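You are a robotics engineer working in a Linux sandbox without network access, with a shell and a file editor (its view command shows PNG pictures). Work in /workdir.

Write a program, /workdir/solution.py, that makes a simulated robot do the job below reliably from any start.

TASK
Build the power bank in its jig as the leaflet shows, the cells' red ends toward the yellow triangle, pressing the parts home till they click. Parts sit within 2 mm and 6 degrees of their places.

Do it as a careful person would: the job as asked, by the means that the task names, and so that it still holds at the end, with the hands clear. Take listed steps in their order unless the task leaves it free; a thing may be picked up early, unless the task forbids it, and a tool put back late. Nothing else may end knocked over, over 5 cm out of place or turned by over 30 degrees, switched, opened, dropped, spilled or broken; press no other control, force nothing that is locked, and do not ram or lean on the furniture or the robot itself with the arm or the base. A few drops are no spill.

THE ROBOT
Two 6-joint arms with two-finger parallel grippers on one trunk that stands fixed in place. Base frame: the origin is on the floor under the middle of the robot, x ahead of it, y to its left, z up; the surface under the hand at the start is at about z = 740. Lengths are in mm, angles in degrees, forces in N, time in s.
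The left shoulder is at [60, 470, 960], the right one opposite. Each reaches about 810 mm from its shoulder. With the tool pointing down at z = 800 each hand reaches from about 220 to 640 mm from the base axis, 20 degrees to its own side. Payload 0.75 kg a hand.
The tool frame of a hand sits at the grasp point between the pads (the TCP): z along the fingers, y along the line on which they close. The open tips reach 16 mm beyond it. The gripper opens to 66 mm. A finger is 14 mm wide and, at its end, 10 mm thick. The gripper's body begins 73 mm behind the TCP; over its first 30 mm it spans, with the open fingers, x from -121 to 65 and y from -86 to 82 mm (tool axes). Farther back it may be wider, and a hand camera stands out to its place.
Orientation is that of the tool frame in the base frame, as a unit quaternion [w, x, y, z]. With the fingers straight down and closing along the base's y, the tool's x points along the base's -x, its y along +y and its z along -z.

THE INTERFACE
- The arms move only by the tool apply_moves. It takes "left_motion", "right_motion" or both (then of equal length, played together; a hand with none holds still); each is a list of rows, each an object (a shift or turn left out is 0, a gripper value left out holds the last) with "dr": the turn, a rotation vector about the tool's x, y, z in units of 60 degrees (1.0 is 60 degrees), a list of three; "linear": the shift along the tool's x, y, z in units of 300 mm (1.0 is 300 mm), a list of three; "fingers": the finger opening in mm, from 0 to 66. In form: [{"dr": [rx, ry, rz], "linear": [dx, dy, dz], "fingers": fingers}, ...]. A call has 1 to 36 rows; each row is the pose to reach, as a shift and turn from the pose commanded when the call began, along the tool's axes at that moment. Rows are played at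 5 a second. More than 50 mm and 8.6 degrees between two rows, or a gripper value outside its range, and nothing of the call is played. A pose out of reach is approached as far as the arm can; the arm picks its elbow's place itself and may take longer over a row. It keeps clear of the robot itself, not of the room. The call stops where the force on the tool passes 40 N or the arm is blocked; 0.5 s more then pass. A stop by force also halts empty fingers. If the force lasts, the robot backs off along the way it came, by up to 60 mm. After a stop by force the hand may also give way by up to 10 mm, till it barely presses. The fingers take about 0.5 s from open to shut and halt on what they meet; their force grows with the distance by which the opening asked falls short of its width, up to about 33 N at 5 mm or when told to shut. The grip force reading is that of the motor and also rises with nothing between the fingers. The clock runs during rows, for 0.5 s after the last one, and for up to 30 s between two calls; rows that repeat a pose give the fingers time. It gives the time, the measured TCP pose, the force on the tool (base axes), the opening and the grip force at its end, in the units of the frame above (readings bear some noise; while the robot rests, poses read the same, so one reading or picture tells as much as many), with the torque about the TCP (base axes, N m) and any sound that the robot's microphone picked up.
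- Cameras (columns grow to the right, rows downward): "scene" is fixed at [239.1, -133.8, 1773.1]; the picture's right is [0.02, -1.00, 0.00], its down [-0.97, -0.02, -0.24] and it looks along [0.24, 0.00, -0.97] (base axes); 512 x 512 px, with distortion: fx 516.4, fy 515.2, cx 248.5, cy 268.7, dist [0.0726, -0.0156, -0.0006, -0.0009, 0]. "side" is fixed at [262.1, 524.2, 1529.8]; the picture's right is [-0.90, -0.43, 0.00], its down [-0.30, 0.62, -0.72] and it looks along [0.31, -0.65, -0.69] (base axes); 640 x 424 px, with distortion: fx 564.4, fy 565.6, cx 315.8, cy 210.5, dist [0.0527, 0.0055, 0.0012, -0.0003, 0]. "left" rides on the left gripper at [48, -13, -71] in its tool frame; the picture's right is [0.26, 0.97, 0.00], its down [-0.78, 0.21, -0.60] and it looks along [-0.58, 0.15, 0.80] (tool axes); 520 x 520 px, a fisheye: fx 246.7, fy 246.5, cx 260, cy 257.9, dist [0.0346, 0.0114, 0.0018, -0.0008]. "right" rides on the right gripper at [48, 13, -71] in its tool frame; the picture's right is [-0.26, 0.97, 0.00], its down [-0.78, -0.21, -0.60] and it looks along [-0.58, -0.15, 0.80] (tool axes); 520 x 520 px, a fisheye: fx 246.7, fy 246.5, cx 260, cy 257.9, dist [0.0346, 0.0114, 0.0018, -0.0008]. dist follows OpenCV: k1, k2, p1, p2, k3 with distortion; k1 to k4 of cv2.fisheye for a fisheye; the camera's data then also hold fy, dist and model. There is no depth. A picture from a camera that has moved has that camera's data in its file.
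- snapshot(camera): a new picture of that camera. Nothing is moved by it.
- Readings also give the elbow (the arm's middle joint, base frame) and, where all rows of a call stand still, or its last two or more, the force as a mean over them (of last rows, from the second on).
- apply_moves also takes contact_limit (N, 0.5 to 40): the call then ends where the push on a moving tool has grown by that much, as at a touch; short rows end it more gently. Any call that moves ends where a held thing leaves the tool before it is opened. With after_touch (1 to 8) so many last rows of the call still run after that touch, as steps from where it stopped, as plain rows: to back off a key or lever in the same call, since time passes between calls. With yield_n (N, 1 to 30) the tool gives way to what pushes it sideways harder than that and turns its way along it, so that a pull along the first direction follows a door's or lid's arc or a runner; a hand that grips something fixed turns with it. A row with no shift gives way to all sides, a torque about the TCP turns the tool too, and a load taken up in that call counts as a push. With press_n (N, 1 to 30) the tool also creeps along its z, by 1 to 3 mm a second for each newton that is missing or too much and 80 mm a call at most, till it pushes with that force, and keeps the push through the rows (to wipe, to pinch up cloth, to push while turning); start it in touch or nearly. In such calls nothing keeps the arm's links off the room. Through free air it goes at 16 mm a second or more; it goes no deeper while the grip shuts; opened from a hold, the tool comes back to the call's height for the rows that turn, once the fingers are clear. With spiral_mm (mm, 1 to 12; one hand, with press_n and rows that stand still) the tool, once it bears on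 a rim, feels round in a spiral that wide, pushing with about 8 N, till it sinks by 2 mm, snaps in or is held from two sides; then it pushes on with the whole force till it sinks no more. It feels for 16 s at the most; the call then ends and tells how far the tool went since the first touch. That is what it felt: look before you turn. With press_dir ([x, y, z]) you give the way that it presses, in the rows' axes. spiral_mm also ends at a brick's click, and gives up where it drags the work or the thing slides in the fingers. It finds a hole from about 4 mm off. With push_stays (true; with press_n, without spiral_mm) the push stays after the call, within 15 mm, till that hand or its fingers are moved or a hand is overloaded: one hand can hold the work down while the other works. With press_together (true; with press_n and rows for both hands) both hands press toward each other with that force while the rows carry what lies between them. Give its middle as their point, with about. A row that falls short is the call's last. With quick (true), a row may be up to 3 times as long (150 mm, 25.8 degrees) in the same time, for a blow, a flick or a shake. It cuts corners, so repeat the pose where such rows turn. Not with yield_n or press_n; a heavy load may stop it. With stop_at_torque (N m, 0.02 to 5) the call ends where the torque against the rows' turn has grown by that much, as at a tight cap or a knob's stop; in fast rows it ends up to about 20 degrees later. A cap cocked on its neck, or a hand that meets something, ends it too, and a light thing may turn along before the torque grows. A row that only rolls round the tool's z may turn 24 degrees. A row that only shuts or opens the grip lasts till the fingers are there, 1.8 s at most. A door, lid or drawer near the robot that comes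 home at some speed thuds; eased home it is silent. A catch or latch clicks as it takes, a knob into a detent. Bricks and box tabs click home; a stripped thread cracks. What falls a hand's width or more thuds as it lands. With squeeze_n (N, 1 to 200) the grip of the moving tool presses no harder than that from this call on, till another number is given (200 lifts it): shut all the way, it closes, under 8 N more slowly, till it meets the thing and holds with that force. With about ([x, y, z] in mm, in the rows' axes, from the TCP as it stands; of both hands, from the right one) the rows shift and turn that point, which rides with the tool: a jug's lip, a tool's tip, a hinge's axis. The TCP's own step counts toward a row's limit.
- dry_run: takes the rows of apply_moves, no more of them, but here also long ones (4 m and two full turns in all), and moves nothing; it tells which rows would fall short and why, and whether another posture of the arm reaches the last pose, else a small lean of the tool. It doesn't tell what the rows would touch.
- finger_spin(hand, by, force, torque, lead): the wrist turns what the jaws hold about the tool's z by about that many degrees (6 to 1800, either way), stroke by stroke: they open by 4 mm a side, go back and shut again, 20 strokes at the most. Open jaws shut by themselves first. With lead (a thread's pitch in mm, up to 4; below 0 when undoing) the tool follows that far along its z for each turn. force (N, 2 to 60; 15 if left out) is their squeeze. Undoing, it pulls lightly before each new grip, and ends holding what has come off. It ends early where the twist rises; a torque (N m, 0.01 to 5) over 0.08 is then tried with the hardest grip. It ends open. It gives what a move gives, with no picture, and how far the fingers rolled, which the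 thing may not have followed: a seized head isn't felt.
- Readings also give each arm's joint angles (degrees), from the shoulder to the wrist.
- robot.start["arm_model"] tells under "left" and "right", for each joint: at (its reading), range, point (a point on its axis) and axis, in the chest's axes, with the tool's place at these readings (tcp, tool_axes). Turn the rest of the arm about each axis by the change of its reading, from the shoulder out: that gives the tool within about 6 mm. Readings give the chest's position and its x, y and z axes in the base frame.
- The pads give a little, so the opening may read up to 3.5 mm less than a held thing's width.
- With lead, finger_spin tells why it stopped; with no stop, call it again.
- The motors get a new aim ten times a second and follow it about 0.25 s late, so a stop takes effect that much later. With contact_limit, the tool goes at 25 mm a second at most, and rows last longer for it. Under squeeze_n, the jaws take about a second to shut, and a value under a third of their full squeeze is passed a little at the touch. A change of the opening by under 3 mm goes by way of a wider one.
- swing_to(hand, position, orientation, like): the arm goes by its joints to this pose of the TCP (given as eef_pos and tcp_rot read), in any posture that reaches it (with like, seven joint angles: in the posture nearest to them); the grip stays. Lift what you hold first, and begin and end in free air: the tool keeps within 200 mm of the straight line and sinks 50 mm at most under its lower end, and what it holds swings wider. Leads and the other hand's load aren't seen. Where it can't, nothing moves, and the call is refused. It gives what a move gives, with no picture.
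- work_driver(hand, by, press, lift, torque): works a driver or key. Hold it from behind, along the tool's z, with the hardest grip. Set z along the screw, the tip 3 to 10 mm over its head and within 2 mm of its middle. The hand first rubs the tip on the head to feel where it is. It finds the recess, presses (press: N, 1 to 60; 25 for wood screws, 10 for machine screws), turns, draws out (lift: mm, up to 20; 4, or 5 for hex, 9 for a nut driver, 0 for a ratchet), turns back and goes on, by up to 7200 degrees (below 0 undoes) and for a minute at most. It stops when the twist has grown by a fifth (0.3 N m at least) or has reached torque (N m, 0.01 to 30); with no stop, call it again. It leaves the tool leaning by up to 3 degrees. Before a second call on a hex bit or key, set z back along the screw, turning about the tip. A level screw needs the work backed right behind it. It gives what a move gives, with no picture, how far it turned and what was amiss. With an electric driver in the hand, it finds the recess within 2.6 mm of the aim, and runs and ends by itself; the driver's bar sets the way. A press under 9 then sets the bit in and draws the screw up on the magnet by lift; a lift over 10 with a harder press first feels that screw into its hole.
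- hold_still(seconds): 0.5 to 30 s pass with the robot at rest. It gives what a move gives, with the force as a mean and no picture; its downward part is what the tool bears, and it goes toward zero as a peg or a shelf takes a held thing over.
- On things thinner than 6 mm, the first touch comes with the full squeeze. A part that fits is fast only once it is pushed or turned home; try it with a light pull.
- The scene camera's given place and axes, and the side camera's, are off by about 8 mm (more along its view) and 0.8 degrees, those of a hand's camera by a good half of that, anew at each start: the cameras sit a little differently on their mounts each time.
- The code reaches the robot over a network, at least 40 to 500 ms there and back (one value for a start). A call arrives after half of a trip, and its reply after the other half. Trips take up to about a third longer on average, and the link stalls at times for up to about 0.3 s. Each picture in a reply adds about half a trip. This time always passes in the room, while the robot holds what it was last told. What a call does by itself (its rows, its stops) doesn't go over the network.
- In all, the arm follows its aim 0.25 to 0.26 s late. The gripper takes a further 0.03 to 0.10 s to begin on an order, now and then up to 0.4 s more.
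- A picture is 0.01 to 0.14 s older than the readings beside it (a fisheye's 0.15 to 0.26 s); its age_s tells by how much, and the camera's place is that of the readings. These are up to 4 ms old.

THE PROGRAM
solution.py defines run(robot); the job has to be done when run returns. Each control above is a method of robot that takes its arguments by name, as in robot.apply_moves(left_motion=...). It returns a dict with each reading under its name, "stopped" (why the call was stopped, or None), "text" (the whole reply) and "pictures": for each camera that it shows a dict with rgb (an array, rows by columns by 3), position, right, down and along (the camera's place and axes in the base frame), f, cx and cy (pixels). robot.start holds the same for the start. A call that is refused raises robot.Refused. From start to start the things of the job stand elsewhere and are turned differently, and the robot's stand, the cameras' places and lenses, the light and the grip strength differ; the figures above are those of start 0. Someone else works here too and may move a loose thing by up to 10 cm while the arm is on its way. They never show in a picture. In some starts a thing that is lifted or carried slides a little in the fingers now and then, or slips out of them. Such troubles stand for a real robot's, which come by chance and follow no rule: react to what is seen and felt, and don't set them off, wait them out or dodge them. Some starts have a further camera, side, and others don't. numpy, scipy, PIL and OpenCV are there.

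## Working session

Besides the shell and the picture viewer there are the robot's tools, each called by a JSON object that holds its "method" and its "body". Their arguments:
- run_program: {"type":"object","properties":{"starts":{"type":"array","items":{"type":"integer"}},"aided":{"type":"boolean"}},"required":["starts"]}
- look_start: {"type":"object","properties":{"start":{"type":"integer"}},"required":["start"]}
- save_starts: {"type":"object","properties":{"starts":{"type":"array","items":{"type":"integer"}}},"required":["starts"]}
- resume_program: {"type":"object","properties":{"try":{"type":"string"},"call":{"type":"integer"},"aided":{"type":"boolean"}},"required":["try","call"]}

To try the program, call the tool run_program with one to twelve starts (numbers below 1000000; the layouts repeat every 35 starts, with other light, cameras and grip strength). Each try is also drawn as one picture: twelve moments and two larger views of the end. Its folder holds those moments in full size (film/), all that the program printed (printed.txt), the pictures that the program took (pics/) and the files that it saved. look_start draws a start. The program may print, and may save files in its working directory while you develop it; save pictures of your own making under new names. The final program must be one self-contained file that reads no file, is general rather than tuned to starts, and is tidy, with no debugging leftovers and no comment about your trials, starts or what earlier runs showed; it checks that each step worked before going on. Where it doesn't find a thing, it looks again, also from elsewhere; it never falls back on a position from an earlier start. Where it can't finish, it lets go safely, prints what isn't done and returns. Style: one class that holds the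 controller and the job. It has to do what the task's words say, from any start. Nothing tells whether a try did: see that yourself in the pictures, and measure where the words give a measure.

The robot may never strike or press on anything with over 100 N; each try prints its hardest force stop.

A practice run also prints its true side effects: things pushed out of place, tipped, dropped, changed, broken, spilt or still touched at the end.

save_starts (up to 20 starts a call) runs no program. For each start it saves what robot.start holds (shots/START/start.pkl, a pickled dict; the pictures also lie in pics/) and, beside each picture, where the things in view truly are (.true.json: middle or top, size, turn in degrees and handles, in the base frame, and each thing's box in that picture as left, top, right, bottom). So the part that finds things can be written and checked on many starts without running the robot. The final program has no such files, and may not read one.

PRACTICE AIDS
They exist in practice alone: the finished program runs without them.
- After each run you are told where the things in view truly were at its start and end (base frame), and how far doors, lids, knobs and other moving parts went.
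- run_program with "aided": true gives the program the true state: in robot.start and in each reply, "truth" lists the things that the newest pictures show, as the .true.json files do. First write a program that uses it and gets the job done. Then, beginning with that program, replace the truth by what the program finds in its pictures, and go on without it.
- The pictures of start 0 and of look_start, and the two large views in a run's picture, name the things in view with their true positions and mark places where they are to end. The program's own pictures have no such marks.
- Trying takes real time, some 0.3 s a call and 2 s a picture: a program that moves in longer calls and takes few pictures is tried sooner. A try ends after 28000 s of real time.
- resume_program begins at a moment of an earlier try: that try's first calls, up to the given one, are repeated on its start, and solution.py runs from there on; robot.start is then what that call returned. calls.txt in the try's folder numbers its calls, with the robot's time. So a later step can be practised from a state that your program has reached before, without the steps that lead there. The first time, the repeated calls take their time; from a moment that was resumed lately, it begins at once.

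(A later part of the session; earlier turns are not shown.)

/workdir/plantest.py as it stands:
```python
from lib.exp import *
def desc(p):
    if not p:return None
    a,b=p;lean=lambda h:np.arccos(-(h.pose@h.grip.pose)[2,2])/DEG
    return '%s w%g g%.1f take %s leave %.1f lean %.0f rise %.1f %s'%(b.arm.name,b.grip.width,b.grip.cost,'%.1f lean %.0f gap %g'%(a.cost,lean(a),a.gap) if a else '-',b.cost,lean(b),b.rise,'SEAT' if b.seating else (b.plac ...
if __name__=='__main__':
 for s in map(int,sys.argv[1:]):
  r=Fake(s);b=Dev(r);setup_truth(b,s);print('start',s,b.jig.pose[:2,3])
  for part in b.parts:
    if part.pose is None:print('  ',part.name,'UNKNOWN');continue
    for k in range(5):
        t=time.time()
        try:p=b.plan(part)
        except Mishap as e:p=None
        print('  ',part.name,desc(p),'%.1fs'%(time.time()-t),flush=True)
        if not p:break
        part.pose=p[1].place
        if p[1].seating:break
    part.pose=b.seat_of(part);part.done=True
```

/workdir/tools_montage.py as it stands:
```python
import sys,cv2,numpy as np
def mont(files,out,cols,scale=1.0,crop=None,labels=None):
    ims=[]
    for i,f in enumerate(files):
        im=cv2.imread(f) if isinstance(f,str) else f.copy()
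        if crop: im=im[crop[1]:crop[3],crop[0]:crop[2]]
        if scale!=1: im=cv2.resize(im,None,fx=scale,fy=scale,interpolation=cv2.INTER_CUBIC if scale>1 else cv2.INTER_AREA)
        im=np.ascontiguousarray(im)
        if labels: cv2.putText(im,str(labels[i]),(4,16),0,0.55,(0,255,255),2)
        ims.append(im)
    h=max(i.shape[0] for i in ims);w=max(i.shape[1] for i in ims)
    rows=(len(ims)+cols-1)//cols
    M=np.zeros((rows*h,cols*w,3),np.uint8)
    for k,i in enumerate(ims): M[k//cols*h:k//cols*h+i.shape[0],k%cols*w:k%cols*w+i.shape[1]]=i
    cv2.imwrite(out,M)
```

```bash
cd /workdir; cat src/j_plan.py src/k_job.py src/l_run.py
```

```text
    # ---------------------------------------------------------------- planning

    def strain(self, arm, tools):
        """What tool poses cost for their lean; endless where the arm cannot work."""
        shape_, tools = tools.shape[:-2], tools.reshape(-1, 4, 4)
        lean = np.arccos(np.clip(-tools[:, 2, 2], -1, 1)) / DEG
        chosen = np.flatnonzero((lean < 52) & ((tools[:, 2] @ HAND_ENDS.T).min(1) > TABLE + 4))
        farther = tools[chosen]
        farther[:, :2, 3] += 7 * unit(farther[:, :2, 3] - arm.shoulder[:2])
        joints = self.solve(arm, farther)
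        usable = within_reach(joints) & self.reaches(arm, shift(z=40) @ tools[chosen])
        costs = np.full(len(tools), np.inf)
        costs[chosen[usable]] = ((lean[chosen] / 12) ** 2 + np.maximum(np.abs(joints[:, 5]) - 140, 0) / 10)[usable]
        return costs.reshape(shape_)

    def hold(self, arm, grip, poses, strains, relief, seating):
        """The cheapest way to have a part in a grip: which of its twin poses, the opening and the height."""
        best = Record(cost=np.inf)
        for index in np.argsort(strains):
            if strains[index] >= best.cost:
                break
            tool = poses[index] @ grip.pose
            bulk, shut = hand_overlap(relief, tool), finger_overlap(relief, tool, grip.width)
            for play, cost in ((2.5, 0),) if seating else ((16, 0), (9, 0.7), (4, 2.5)):
                gap = min(grip.width + play, 66)
                depths = np.maximum(finger_overlap(relief, tool, gap), shut)
                if seating:
                    rise = max(depths[0] + 0.3, bulk, 0)
                    cost += strains[index] + 0.4 * rise if rise < 15 else np.inf
                else:
                    rise = 0
                    cost += strains[index] + np.clip(depths + 0.3, 0, 1) @ (12, 3, 1) if bulk < 0 else np.inf
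                    cost += np.inf if depths[0] > 1.5 else 0
                if cost < best.cost:
                    best = Record(cost=cost, arm=arm, grip=grip, pose=poses[index], gap=gap, rise=rise, seating=seating)
        return best

    def free_spots(self, part, relief, stances):
        """Poses in which a part can be set down on level ground between the arms."""
        heights, model = relief[2][::4, ::4], part.model
        x, y = CORNER[:, None, None] + 4 * GRAIN * np.indices(heights.shape)
        room = sum(cv2.distanceTransform((np.abs(heights - level) < 0.3).astype(np.uint8), cv2.DIST_L2, 5)
                   for level in (TABLE, TABLE + 5)) * 4 * GRAIN
        room = np.minimum(room, x - self.tray.pose[0, 3] + TRAY.high[0])
        beyond = np.max([np.hypot(x - arm.shoulder[0], y - arm.shoulder[1]) for arm in self.arms], 0) - 575
        cost = np.where(room > 7, (np.maximum(beyond, 0) / 40) ** 2 + np.maximum(25 - room, 0) / 6, np.inf)
        foot, spots = skin(model.corners, 2.5), []
        for index in range(14):
            cell = np.unravel_index(cost.argmin(), cost.shape)
            cost[np.hypot(x - x[cell], y - y[cell]) < (16 if index < 8 else 70)] = np.inf
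            for stance, yaw in product(stances, range(0, 360, 30)):
                pose = standing(model, shift(x[cell], y[cell]) @ turn(z=yaw) @ stance, heights[cell])
                points = apply(pose, foot)
                if height_at(relief[2], points).max() - 0.3 < heights[cell] < height_at(relief[0], points).min() + 0.3:
                    spots.append(pose)
        return spots

    def route(self, part, spots, relief):
        """The cost and the first two holds of the cheapest way to a part's seat, by way of any of some spots.

        The costs of taking the part at each place, and of leaving it there, begin as bounds
        and are worked out only where the cheapest route leads.
        """
        sort, holder = part.kind, self.holder(part)
        grips_ = sort.grips + [part.grip] * bool(holder)
        ways, places = list(product(self.arms, grips_)), [part.pose, self.seat_of(part)] + spots
        tilts = (0, 9, -9) if len(sort.stances) > 2 else (0,)
        twins, upright = np.vstack([sort.twins @ turn(y=tilt) for tilt in tilts]), len(sort.twins)
        tools = twins @ np.array([grip.pose for grip in grips_])[:, None]
        strains = np.array([np.vstack([self.strain(arm, place @ tools) for arm in self.arms]) for place in places])
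        strains[1] *= 2
        strains[..., upright:] += 6
        strains[:2, :, upright:] = np.inf
        shares = np.array([grip.cost / 2 for _, grip in ways])
        costs = np.array([strains[..., :upright].min(2), strains.min(2)]) + shares
        costs[0, 1] = costs[1, 0] = np.inf
        holds = {}
        if holder:
            way = (1 + (holder is self.right)) * len(grips_) - 1
            costs[0, 0], holds[0, 0, way] = np.where(np.arange(len(ways)) == way, 0, np.inf), None
        for _ in range(1500):
            total, steps = cheapest_route(*costs)
            fresh = [step for step in steps if step not in holds]
            if not fresh:
                return Record(cost=total, holds=[holds[step] for step in steps[:2]],
                              least=costs[0, 0].min() + costs[1, 1].min() + DETOUR_COST)
            for leaving, place, way in fresh:
                count = len(twins) if leaving else upright
                hold = self.hold(*ways[way], places[place] @ twins, strains[place, way, :count], relief, place == 1)
                hold.place = places[place]
                holds[leaving, place, way], costs[leaving, place, way] = hold, hold.cost + shares[way]
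        return Record(cost=np.inf, holds=[], least=np.inf)

    def plan(self, part):
        """The holds at both ends of a part's next move: to its seat, or to a spot from which it is seated better."""
        relief = relief_of(self.scenery(part))
        best = self.route(part, [], relief)
        if not best.cost < best.least + DETOUR_COST:
            stances = part.kind.stances if part.pose[2, 2] < 0.7 and len(part.kind.stances) > 2 else part.kind.stances[:1]
            best = min(best, self.route(part, self.free_spots(part, relief, stances), relief), key=lambda route: route.cost)
        return best.holds

    def turning_hold(self, part):
        """A hold askew across a part that cannot be taken as it lies; closing the fingers turns it."""
        model, relief, best = part.model, relief_of(self.scenery(part)), Record(cost=np.inf)
        length = int(np.argmax(model.high - model.low))
        along = shift(*part.pose[:3, 3]) @ turn(z=np.arctan2(part.pose[1, length], part.pose[0, length]) / DEG)
        extent = np.ptp(apply(inverse(along) @ part.pose, model.corners), axis=0)
        for skew, place in product((25, -25, 40, -40, 55, -55), (0, 0.25, -0.25)):
            width = extent[1] / np.cos(skew * DEG) + 14 * np.tan(abs(skew) * DEG)
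            if width > 61:
                continue
            for grip in grips(width, skew, (place * extent[0], 0, 0), min(extent[2] / 3.6, 5), corner=1):
                grip.pose = inverse(part.pose) @ along @ grip.pose
                for arm in self.arms:
                    hold = self.hold(arm, grip, part.pose[None], self.strain(arm, part.pose @ grip.pose[None]), relief, False)
                    hold.cost += abs(skew) / 20 + 8 * abs(place)
                    best = min(best, hold, key=lambda option: option.cost)
        if np.isinf(best.cost):
            raise Mishap(f"the {part.name} lies where the hands cannot take it")
        return best

    def effort(self, part, pose, relief):
        """The least cost of taking a part in a pose."""
        poses, least = pose @ part.kind.twins, np.inf
        for arm, grip in product(self.arms, part.kind.grips):
            if grip.cost < least:
                hold = self.hold(arm, grip, poses, self.strain(arm, poses @ grip.pose), relief, False)
                least = min(least, grip.cost + hold.cost)
        return least

    def choose_among_equals(self, part):
        """Lets a step use that one of the loose parts of its kind which is easiest to take."""
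        equals = [other for other in self.parts if other.kind is part.kind and not other.done and other.pose is not None]
        if len(equals) > 1:
            other = min(equals, key=lambda one: self.effort(one, one.pose, relief_of(self.scenery(one))))
            part.pose, other.pose, part.last_seen, other.last_seen = other.pose, part.pose, other.last_seen, part.last_seen

    def fingertip(self, ways, pose, relief):
        """Of some ways to touch a part in a pose with shut fingers, the best one and the arm for it."""
        tools = pose @ [way.pose for way in ways]
        clutter = np.array([np.clip(finger_overlap(relief, tool, 0) + 0.3, 0, 1) @ (60, 12, 2)
                            + 1000 * (hand_overlap(relief, tool) > 0) for tool in tools])
        costs = np.array([self.strain(arm, tools) + clutter + 2 * arm.parked
                          + np.abs(self.solve(arm, tools)[:, 5] - arm.joints[5]) / 200 for arm in self.arms])
        side, index = np.unravel_index(costs.argmin(), costs.shape)
        return Record(cost=costs.min(), arm=self.arms[side], pose=tools[index], touch=ways[index].touch)

    # ---------------------------------------------------------------- handling

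    def refit(self, part, views, sigma, search=0.0):
        """Corrects a part's pose by pictures; tells how well it matches them."""
        found = fit(views, [body(part.model, part.pose)], self.scenery(part), shift(*part.pose[:3, 3]), sigma, search,
                    (8, 5, 3, 2) if search else (5, 3, 2))
        if found.score > POOR_MATCH:
            part.pose = found.motion @ part.pose
        return found.score

    def track(self, part, views, sigma, search=0.0):
        """Makes sure that a loose part lies about where it is thought to."""
        part.last_seen = part.pose
        for view in views:
            self.aim_view(view)
        score = self.refit(part, views, sigma, search)
        if score < GOOD_MATCH:
            found = self.locate(part, views, part.pose)
            if found.score > max(score + 0.08, POOR_MATCH):
                part.pose = found.pose
            elif score < POOR_MATCH:
                self.lose(part)
                raise Mishap(f"the {part.name} is not where it was")
        if part.model is CELL:
            part.pose = red_end_first(views, part.pose)

    def refit_held(self, arm, view):
        """Corrects the place of a part in the fingers; tells whether it has slid far from its grip."""
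        part, tool = arm.held, self.hand(arm)
        group, others, handle = [body(part.model, part.pose)], self.scenery(part), tool @ shift(*part.grip.touch)
        best = fit([view], group, others, handle, spread(1.2, 0.3, 1.0, 0.7, 2.5, 1.0), 0, (5, 3, 2))
        if best.score < GOOD_MATCH:
            starts = np.vstack([np.diag(spread(4, 0, 3, 0, 10, 0))[[0, 2, 4]] * sign for sign in (1, -1, 2, -2)])
            trials = [fit([view], group, others, handle, spread(6, 0.4, 4, 1.5, 15, 3), 0, (7, 4, 3, 2), start) for start in starts]
            other = max(trials, key=lambda trial: (trial.score - 0.3) * trial.count)
            best = other if other.score > best.score + 0.12 else best
        if best.score > POOR_MATCH:
            part.pose = best.motion @ part.pose
            part.in_hand = inverse(tool) @ part.pose
        slide = untwist(shift(*-part.grip.touch) @ part.in_hand @ part.grip.pose @ shift(*part.grip.touch))
        slid = np.linalg.norm(slide[:3]) > 3 or np.linalg.norm(slide[3:]) > 7 * DEG
        if slid:
            part.grip = Record(**dict(vars(part.grip), pose=inverse(part.in_hand)))
        return slid

    def seat_of(self, part):
        """Where a part belongs."""
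        shell = self.parts[0]
        if part is shell or not shell.done:
            return self.jig.pose @ shift(z=BED) @ part.seat
        return shell.pose @ inverse(shell.seat) @ part.seat

    def refit_assembly(self, view, point):
        """Corrects the pose of the jig, as seen near a point, and that of what is built so far in it."""
        built = [part for part in self.parts if part.done]
        for things, sigma in (([self.jig] + built, spread(1, 1, 1, 0.3, 0.3, 0.3)), (built, spread(0.2, 0.2, 0.01, 0.01, 0.01, 0.1))):
            if things:
                found = fit([view], [body(thing.model, thing.pose) for thing in things], self.scenery(*things), shift(*point),
                            sigma, 0, (4, 3, 2), rigid=things is not built)
                for thing in things:
                    thing.pose = found.motion @ thing.pose if found.score > POOR_MATCH else thing.pose

    def close_on(self, part, hold):
        """Brings the fingers around a part and shuts them; does nothing more if the part has moved."""
        arm, grip = hold.arm, hold.grip
        twin, planned, views = inverse(part.pose) @ hold.pose, part.pose, []
        self.take_turn(arm)
        for height, gap, sigma, search in ((40, max(hold.gap, 50), spread(4, 4, 1, 2, 2, 5), 6),
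                                           (14, hold.gap, spread(1.5, 1.5, 0.7, 1, 1, 2), 0)):
            self.travel(arm, shift(z=height) @ part.pose @ twin @ grip.pose, gap)
            views.append(self.look(arm))
            self.track(part, views, sigma, search)
            if max(apart(part.kind, part.pose, planned)) > 7:
                return False
            twin = min(part.kind.twins @ twin, key=lambda turned: np.abs((part.pose @ turned - hold.pose)[:3, :3]).sum())
        part.pose = part.pose @ twin
        self.settle(arm, part.pose @ grip.pose, grip.touch, 0.7)
        self.set_gap(arm, 0, squeeze_n=15)
        return True

    def pick(self, part, hold):
        """Takes a part and lifts it; tells whether it is held as planned."""
        arm, grip = hold.arm, hold.grip
        if not self.close_on(part, hold):
            return False
        if abs(arm.gap - grip.width + 0.8) > 2.5:
            self.set_gap(arm, hold.gap)
            self.lose(part)
            raise Mishap(f"the fingers missed the {part.name}")
        contact = shift(*grip.touch)
        slip = untwist(inverse(self.hand(arm) @ contact) @ part.pose @ grip.pose @ contact) * (1, 0, 1, 0, 1, 0)
        arm.held, part.grip = part, grip
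        part.in_hand = contact @ twist(slip) @ inverse(grip.pose @ contact)
        self.move(arm, shift(z=25) @ self.hand(arm), stride=6)
        return not self.refit_held(arm, self.look(arm))

    def release(self, arm, gap):
        """Opens the fingers a little, draws them up and opens them wide."""
        if arm.held:
            arm.held.pose, arm.held = self.hand(arm) @ arm.held.in_hand, None
        self.set_gap(arm, gap)
        self.move(arm, shift(z=28) @ self.hand(arm), stride=5)
        self.set_gap(arm, 60)

    def set_down(self, part, hold):
        arm, tilted = hold.arm, abs(part.pose[2, 2] - hold.place[2, 2]) > 0.5
        self.travel(arm, shift(z=14) @ hold.pose @ inverse(part.in_hand))
        if self.refit_held(arm, self.look(arm)):
            return
        goal = hold.pose @ inverse(part.in_hand)
        self.move(arm, shift(z=5) @ goal, stride=2)
        self.move(arm, shift(z=-1.2) @ goal, stride=1, free=False)
        self.release(arm, hold.gap)
        part.pose = shift(*(part.pose - hold.pose)[:2, 3]) @ hold.place
        self.track(part, [self.look(arm)], spread(3, 3, 0.5, 1, 1, 5), 5)
        if tilted:
            self.lose(part)

    def insert(self, part, hold):
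        arm, touch = hold.arm, hold.grip.touch
        twin = inverse(self.seat_of(part)) @ hold.pose
        foot = apply(self.seat_of(part), skin(part.model.corners, 2))
        entry = max(overlap(relief_of(self.scenery(part))[1:2], foot)[0] + 1.5, hold.rise)

        def goal(height):
            return shift(z=height) @ self.seat_of(part) @ twin @ inverse(part.in_hand)

        for height in (entry + 14, entry + 3):
            self.travel(arm, goal(height))
            view = self.look(arm)
            if self.refit_held(arm, view):
                return
            self.refit_assembly(view, self.seat_of(part)[:3, 3])
        self.settle(arm, goal(entry), touch, 0.45)
        self.move(arm, goal(hold.rise - 0.5), stride=0.8, free=False)
        self.release(arm, hold.gap)
        view = self.look(arm)
        self.refit_assembly(view, self.seat_of(part)[:3, 3])
        part.pose = shift(z=part.kind.rest) @ self.seat_of(part)
        self.track(part, [view], spread(1, 1, 1.5, 3, 3, 2))

    def roll_free(self, part):
        """Rolls a cell away from what it lies against, under the fingertips; tells whether there was a way."""
        relief, options = relief_of(self.scenery(part)), []
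        for side in (1, -1):
            ways = [way for x in (0, 10, -10) for way in grips(0, 90, (x, -5 * side, 9), 0, pitches=(0,))]
            rolled = part.pose @ shift(y=10 * side)
            if overlap(relief[:1], apply(rolled, skin(box(-30, 30, -4, 4, -8, 0), 2)))[0] < 1:
                touch = self.fingertip(ways, part.pose, relief)
                options.append((touch.cost + self.effort(part, rolled, relief), touch, 20 * side * part.pose[:3, 1]))
        cost, touch, stroke = min(options, key=lambda option: option[0], default=(np.inf, None, None))
        if cost > 100:
            return False
        self.reach_down(touch, -2)
        self.move(touch.arm, shift(*stroke) @ shift(z=-2) @ touch.pose, stride=1.5, free=False)
        self.release(touch.arm, 0)
        self.lose(part)
        return True

    def carry(self, part):
        """Makes the next move with a part: to its seat, to a better spot, or only so that it can be taken."""
        holds = self.plan(part)
        if not holds and self.holder(part):
            self.put_aside(self.holder(part))
        elif not holds:
            if part.model is not CELL or not self.roll_free(part):
                hold = self.turning_hold(part)
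                if self.close_on(part, hold):
                    self.release(hold.arm, hold.gap)
                    self.lose(part)
        elif self.holder(part) or self.pick(part, holds[0]):
            (self.insert if holds[1].seating else self.set_down)(part, holds[1])

    def put_aside(self, arm):
        """Lowers a held part onto free ground, turned as it is, and lets it go."""
        part = arm.held
        relief = relief_of(self.scenery(part))
        for spot in self.free_spots(part, relief, FLAT[:1]):
            pose = standing(part.model, shift(*(spot - part.pose)[:2, 3]) @ part.pose, height_at(relief[0], spot[:3, 3]))
            tool = pose @ inverse(part.in_hand)
            tool = shift(z=max(finger_overlap(relief, tool, arm.gap)[1], hand_overlap(relief, tool), 0)) @ tool
            if self.reaches(arm, tool):
                self.travel(arm, shift(z=10) @ tool)
                self.move(arm, tool, stride=2, free=False)
                break
        self.release(arm, min(arm.gap + 8, 66))
        self.lose(part)

    def reach_down(self, touch, height):
        """Brings shut fingers straight down to a height over the pose of a touch."""
        self.take_turn(touch.arm)
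        self.travel(touch.arm, shift(z=height + 15) @ touch.pose, 0)
        self.settle(touch.arm, shift(z=height + 5) @ touch.pose, touch.touch, 0.8)
        self.move(touch.arm, shift(z=height) @ touch.pose, stride=1, free=False)

    def press(self, part):
        """Presses on a part that lies in its seat, harder and harder, till it clicks."""
        ways = [way for yaw in (0, 45, 90, 135) for way in grips(0, yaw, part.kind.press, 0, corner=1)]
        seat, clicks = self.seat_of(part), self.clicks
        touch = self.fingertip(ways, seat, relief_of(self.scenery(part)))
        if np.isinf(touch.cost):
            raise Mishap(f"the {part.name} cannot be pressed")
        self.reach_down(touch, np.clip((part.pose - seat)[2, 3], part.kind.rest, 12) - 1)
        for force in (4, 8, 12, 16, 20, 24, 28, 32):
            if self.clicks > clicks or self.miss(touch.arm, touch.pose, touch.touch)[2] < -8:
                break
            self.push(touch.arm, touch.pose, touch.touch, force)
        self.move(touch.arm, shift(z=28) @ touch.pose, stride=5)

    # ----------------------------------------------------------------- the job

    def recover(self):
        """Draws the hands up after a mishap and notes what they no longer hold."""
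        for arm in self.arms:
            if arm.held and arm.gap < arm.held.grip.width - 3.5:
                arm.held.pose = self.hand(arm) @ arm.held.in_hand
                self.lose(arm.held)
                arm.held = None
            if not arm.parked:
                with suppress(Mishap):
                    self.play(arm, [joint_angles(arm.shoulder, self.above(arm, arm.command))])
                self.synchronise(arm)

    def lies_in_seat(self, part):
        aside, above = apart(part.kind, part.pose, self.seat_of(part))
        return not self.holder(part) and (aside < 4 and above < 12 if part.kind.press else aside < 2 and above < 2)

    def build_in(self, part):
        """Brings a part to its seat and presses it home, whatever happens on the way."""
        clicks, presses, mishaps, trouble = self.clicks, 0, 0, "it does not go home"
        self.choose_among_equals(part)
        for _ in range(14):
            try:
                if mishaps >= 2 and not self.holder(part):
                    mishaps = 0
                    self.take_stock()
                if part.pose is None:
                    self.find(part)
                if not self.lies_in_seat(part) or presses == 2:
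                    presses = 0
                    self.carry(part)
                elif not part.kind.press:
                    part.pose = self.bedded(part)
                    return
                elif self.clicks == clicks:
                    presses += 1
                    self.press(part)
                    self.lose(part)
            except Mishap as mishap:
                mishaps, trouble = mishaps + 1, mishap
                self.recover()
            if self.clicks > clicks and not self.holder(part):
                part.pose = self.seat_of(part)
                return
        raise Mishap(f"the {part.name} is not built in: {trouble}")

    def bedded(self, shell):
        """The pose of the lower shell, taken to lie flat in the jig."""
        seat = self.seat_of(shell)
        return seat @ twist(untwist(inverse(seat) @ shell.pose) * (1, 1, 0, 0, 0, 1))

    def finish(self):
        """Lets go of whatever is held and takes the hands away."""
        self.recover()
        for arm in self.arms:
            with suppress(Mishap):
                if arm.held:
                    self.put_aside(arm)
            with suppress(Mishap):
                self.park(arm)

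    def run(self):
        try:
            self.prepare()
            self.take_stock()
            for part in self.parts:
                self.build_in(part)
                part.done = True
        except (Mishap, self.robot.Refused) as mishap:
            print(f"Stopped: {mishap}.")
        self.finish()
        missing = [part.name for part in self.parts if not part.done]
        print("Not built in: " + ", ".join(missing) + "." if missing else "The power bank is built.")


def run(robot):
    PowerBankBuilder(robot).run()
```

```bash
cd /workdir; cat lib/trace.py lib/rp.py; cat lg fm.py ed.py
```

```text
# traced builder for development runs: everything goes to log.txt
from lib.dev import *
import lib.dev as D, traceback, resource
from plantest import desc
LOG=open('log.txt','w',buffering=1)
_fit=D.fit
def spy_fit(views,group,others,handle,sigma,*a,**k):
    f=_fit(views,group,others,handle,sigma,*a,**k);f.views,f.group,f.others=views,group,others;D.LAST=f;return f
D.fit=spy_fit
class Quiet(Spy):
    clock=0
    def __getattr__(s,k):
        f=getattr(s.r,k)
        def g(**kw):
            r=f(**kw);s.n+=1;s.last=r;s.clock=r.get('clock',s.clock)
            if r.get('truth') is not None:s.truth=r['truth']
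            if r.get('stopped') or r.get('heard'):print('      [%d] %s %s'%(s.n,r.get('stopped') or '',r.get('heard') or ''),file=LOG)
            return r
        return g
def pose_txt(p):return 'None' if p is None else '(%.1f %.1f %.1f h%.1f up%.2f)'%(*p[:3,3],heading(p),p[2,2])
class Traced(PowerBankBuilder):
    shots=0;keep=True
    def log(s,*a):print('%4d %5.0f'%(s.robot.n,s.robot.clock),*a,file=LOG)
    def picture(s,views,part,pose,tag):
        Traced.shots+=1
        try:
            ims=[draw(v,[body(part.model,pose)],s.scenery(part),n=300) for v in views[-2:]]
            cv2.imwrite('f%03d_%s.jpg'%(Traced.shots,tag),np.hstack(ims))
        except Exception as e:s.log('draw',e)
        return '#%d'%Traced.shots
    def true(s,part):
        T=[t for t in (true_things(s.robot) or []) if t['name']==TRUE_NAME.get(part.name,part.name)] if s.robot.truth else []
        p=part.pose if part.pose is not None else part.last_seen
        if not T:return ''
        t=min(T,key=lambda t:np.linalg.norm(t['centre']-p[:3,3])) if p is not None else T[0]
        return 'TRUE(%g %g %g h%g t%g)'%(*t['centre'],(t['yaw']+270)%360-180,t['tilt'])
    def snapshot(s,arm):
        v=super().snapshot(arm)
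        if s.keep:p=s.robot.last['pictures'][arm.name];s.save('snap%04d'%s.robot.n,dict(arm=arm.name,pic=dict(p,rgb=cv2.imencode('.png',p['rgb'])[1])))
        return v
    def save(s,tag,extra=None):
        ix=lambda p:None if p is None else [i for i,q in enumerate(s.parts) if q is p][0]
        pickle.dump(dict(extra=extra,n=s.robot.n,shots=Traced.shots,state=s.state,cov=s.covariance,jig=s.jig.pose,tray=s.tray.pose,obstacles=s.obstacles,first=s.first_tones if tag.startswith("step") else {},clicks=s.clicks,
          arms=[dict(vars(a),held=ix(a.held)) for a in s.arms],parts=[{k:v for k,v in vars(p).items() if k not in('kind','model')} for p in s.parts]),open('ck_%s.pkl'%tag,'wb'))
    def load(s,path):
        d=pickle.load(open(path,'rb'));s.robot.n=d['n'];Traced.shots=d['shots'];s.state,s.covariance=d['state'],d['cov'];s.jig.pose,s.tray.pose=d['jig'],d['tray']
        s.obstacles,s.calibrated,s.clicks,s.first_tones=d['obstacles'],True,d['clicks'],d.get('first',{})
        s.parts=[Record(**p,kind=KINDS[p['name']],model=KINDS[p['name']].model) for p in d['parts']]
        for a,v in zip(s.arms,d['arms']):vars(a).update(v);a.held=None if v['held'] is None else s.parts[v['held']]
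        return d['extra']
    def overview(s,camera='scene'):
        v=super().overview(camera);s.log('overview',camera)
        if s.keep:s.save('over%04d'%s.robot.n,s.robot.last['pictures'][camera])
        return v
    def calibrate(s,arm,*a):r=super().calibrate(arm,*a);s.log('calibrate',arm.name,r,s.state[arm.slots]);return r
    def map_obstacles(s,v):super().map_obstacles(v);s.log('obstacles',pose_txt(s.jig.pose),pose_txt(s.tray.pose),*['%s-%s'%(o.model.low[:2].round(),o.model.high[:2].round()) for o in s.obstacles])
    def locate(s,part,views,place):
        t=time.process_time();r=super().locate(part,views,place);keep=part.pose;part.pose=r.pose
        s.log('  locate',part.name,'at',place[:2,3].round(),'%.2f m%.0f'%(r.score,r.merit),pose_txt(r.pose),s.true(part),s.picture(views,part,r.pose,'loc') if r.pose is not None else '','%.1fs'%(time.process_time()-t));part.pose=keep;return r
    def refit(s,part,views,*a,**k):
        r=super().refit(part,views,*a,**k);f=D.LAST
        s.log('  refit',part.name,'%.2f %d'%(r,f.count),six(twist(f.step)),pose_txt(part.pose),s.true(part),s.picture(views,part,f.motion@f.group[0].pose,'fit'));return r
    def refit_held(s,arm,view):
        part=arm.held;before=part.in_hand;r=super().refit_held(arm,view);f=D.LAST;c=shift(*part.grip.touch)
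        s.log('  held','%.2f %d'%(f.score,f.count),'gap %.1f'%arm.gap,six(inverse(c)@part.in_hand@inverse(before)@c),'SLID'*int(r),pose_txt(part.pose),s.true(part),s.picture([view],part,part.pose,'held'));return r
    def refit_assembly(s,view,point):
        a=s.seat_of(s.parts[0]),s.parts[0].pose;super().refit_assembly(view,point);f=D.LAST
        s.log('  asm','%.2f %d'%(f.score,f.count),'jig',six(inverse(a[0])@s.seat_of(s.parts[0])),'shell in jig',six(inverse(s.seat_of(s.parts[0]))@s.parts[0].pose)[[0,1,5]] if s.parts[0].done else '')
    def settle(s,arm,pose,point,*a,**k):
        n=s.robot.n;r=super().settle(arm,pose,point,*a,**k);s.log('  settle',r,s.robot.n-n,s.miss(arm,pose,point));return r
    def plan(s,part):
        t=time.process_time();r=super().plan(part);s.log(' plan',part.name,desc(r),'%.1fs'%(time.process_time()-t));return r
    def push(s,arm,pose,point,force):super().push(arm,pose,point,force);s.log('  push',arm.name,force,s.miss(arm,pose,point),arm.force)
    def release(s,arm,gap):
        if arm.held:s.log('  release',pose_txt(s.hand(arm)@arm.held.in_hand),'seat',pose_txt(s.seat_of(arm.held)),'gap %.1f'%arm.gap,arm.force)
        super().release(arm,gap)
    def roll_free(s,part):r=super().roll_free(part);s.log(' roll_free',r);return r
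    def turning_hold(s,part):r=super().turning_hold(part);s.log(' turning',r.cost,r.grip.width);return r
    def put_aside(s,arm):s.log(' put_aside');super().put_aside(arm)
    def recover(s):
        e=sys.exc_info()[1];s.log('RECOVER',e);super().recover()
    def build_in(s,part):
        if part.done:return
        i=[q is part for q in s.parts].index(True);s.save('step%02d'%i);s.log('STEP',i,part.name,'cpu %.0f mem %d'%(time.process_time(),resource.getrusage(0).ru_maxrss/1024))
        super().build_in(part);s.log('DONE',part.name,s.true(part))
def go(robot,cls=Traced,resume=None):
    robot=Quiet(robot);b=cls(robot)
    if resume:
        b.load(resume);b.note(robot.start)
        b.prepare=lambda:[b.synchronise(a) for a in b.arms]
        if 'step' in resume:
            ts=b.take_stock
            def once():b.take_stock=ts
            b.take_stock=once
    try:b.run()
    except Exception:traceback.print_exc(file=LOG);print('CRASH',traceback.format_exc()[-400:])
    b.log('END cpu %.0f'%time.process_time())
# replay of traced runs
from lib.exp import *
import lib.trace as TR
os.remove('log.txt')
def ck(run,s,n,cls=None):
    d='/workdir/runs/%s_start%d/'%(run,s);r=Fake(s)
    class B(cls or PowerBankBuilder):load=TR.Traced.load
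    b=B(r);e=b.load(d+'ck_snap%04d.pkl'%n)
    r.pic=dict(e['pic'],rgb=cv2.imdecode(e['pic']['rgb'],1));arm=b.left if e['arm']=='left' else b.right
    return b,arm,b.snapshot(arm)
def snaps(run,s):return [int(f[-8:-4]) for f in sorted(glob.glob('/workdir/runs/%s_start%d/ck_snap*'%(run,s)))]
#!/bin/bash
# lg run start from to : compact log
f=$(ls -d /workdir/runs/$1_start$2)/log.txt
awk -v a=${3:-0} -v b=${4:-99999} '{n=$1; gsub(/[\[\]]/,"",n); if (n+0>=a && n+0<=b) print}' $f | grep -v ' asm ' | sed -E 's/ up1.00//g; s/ +/ /g; s/\[ /[/g; s/ \]/]/g; s/; the commanded pose is now the measured one//; s/ t0\)/)/' | cut -c1-190
# fm.py out cols run:start:n,n,n ...   montage of fit pictures (last view only unless n ends with +)
import sys,glob,cv2
from tools_montage import mont
ims=[];L=[]
for a in sys.argv[3:]:
    r,s,ns=a.split(':')
    for n in ns.split(','):
        im=cv2.imread(glob.glob('/workdir/runs/%s_start%s/f%03d_*'%(r,s,int(n.strip('+'))))[0])
        for k in range(0 if n.endswith('+') else im.shape[1]-300,im.shape[1],300):ims.append(im[:,k:k+300]);L.append(s+'#'+n)
mont(ims,'/workdir/v/%s.png'%sys.argv[1],int(sys.argv[2]),labels=L)
def sub(f,a,b):
    f=f if '/' in f else [g for g in __import__('glob').glob('/workdir/src/*.py') if g.split('/')[-1].startswith(f)][0]
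    s=open(f).read();assert s.count(a)==1,(f,a,s.count(a));open(f,'w').write(s.replace(a,b))
```

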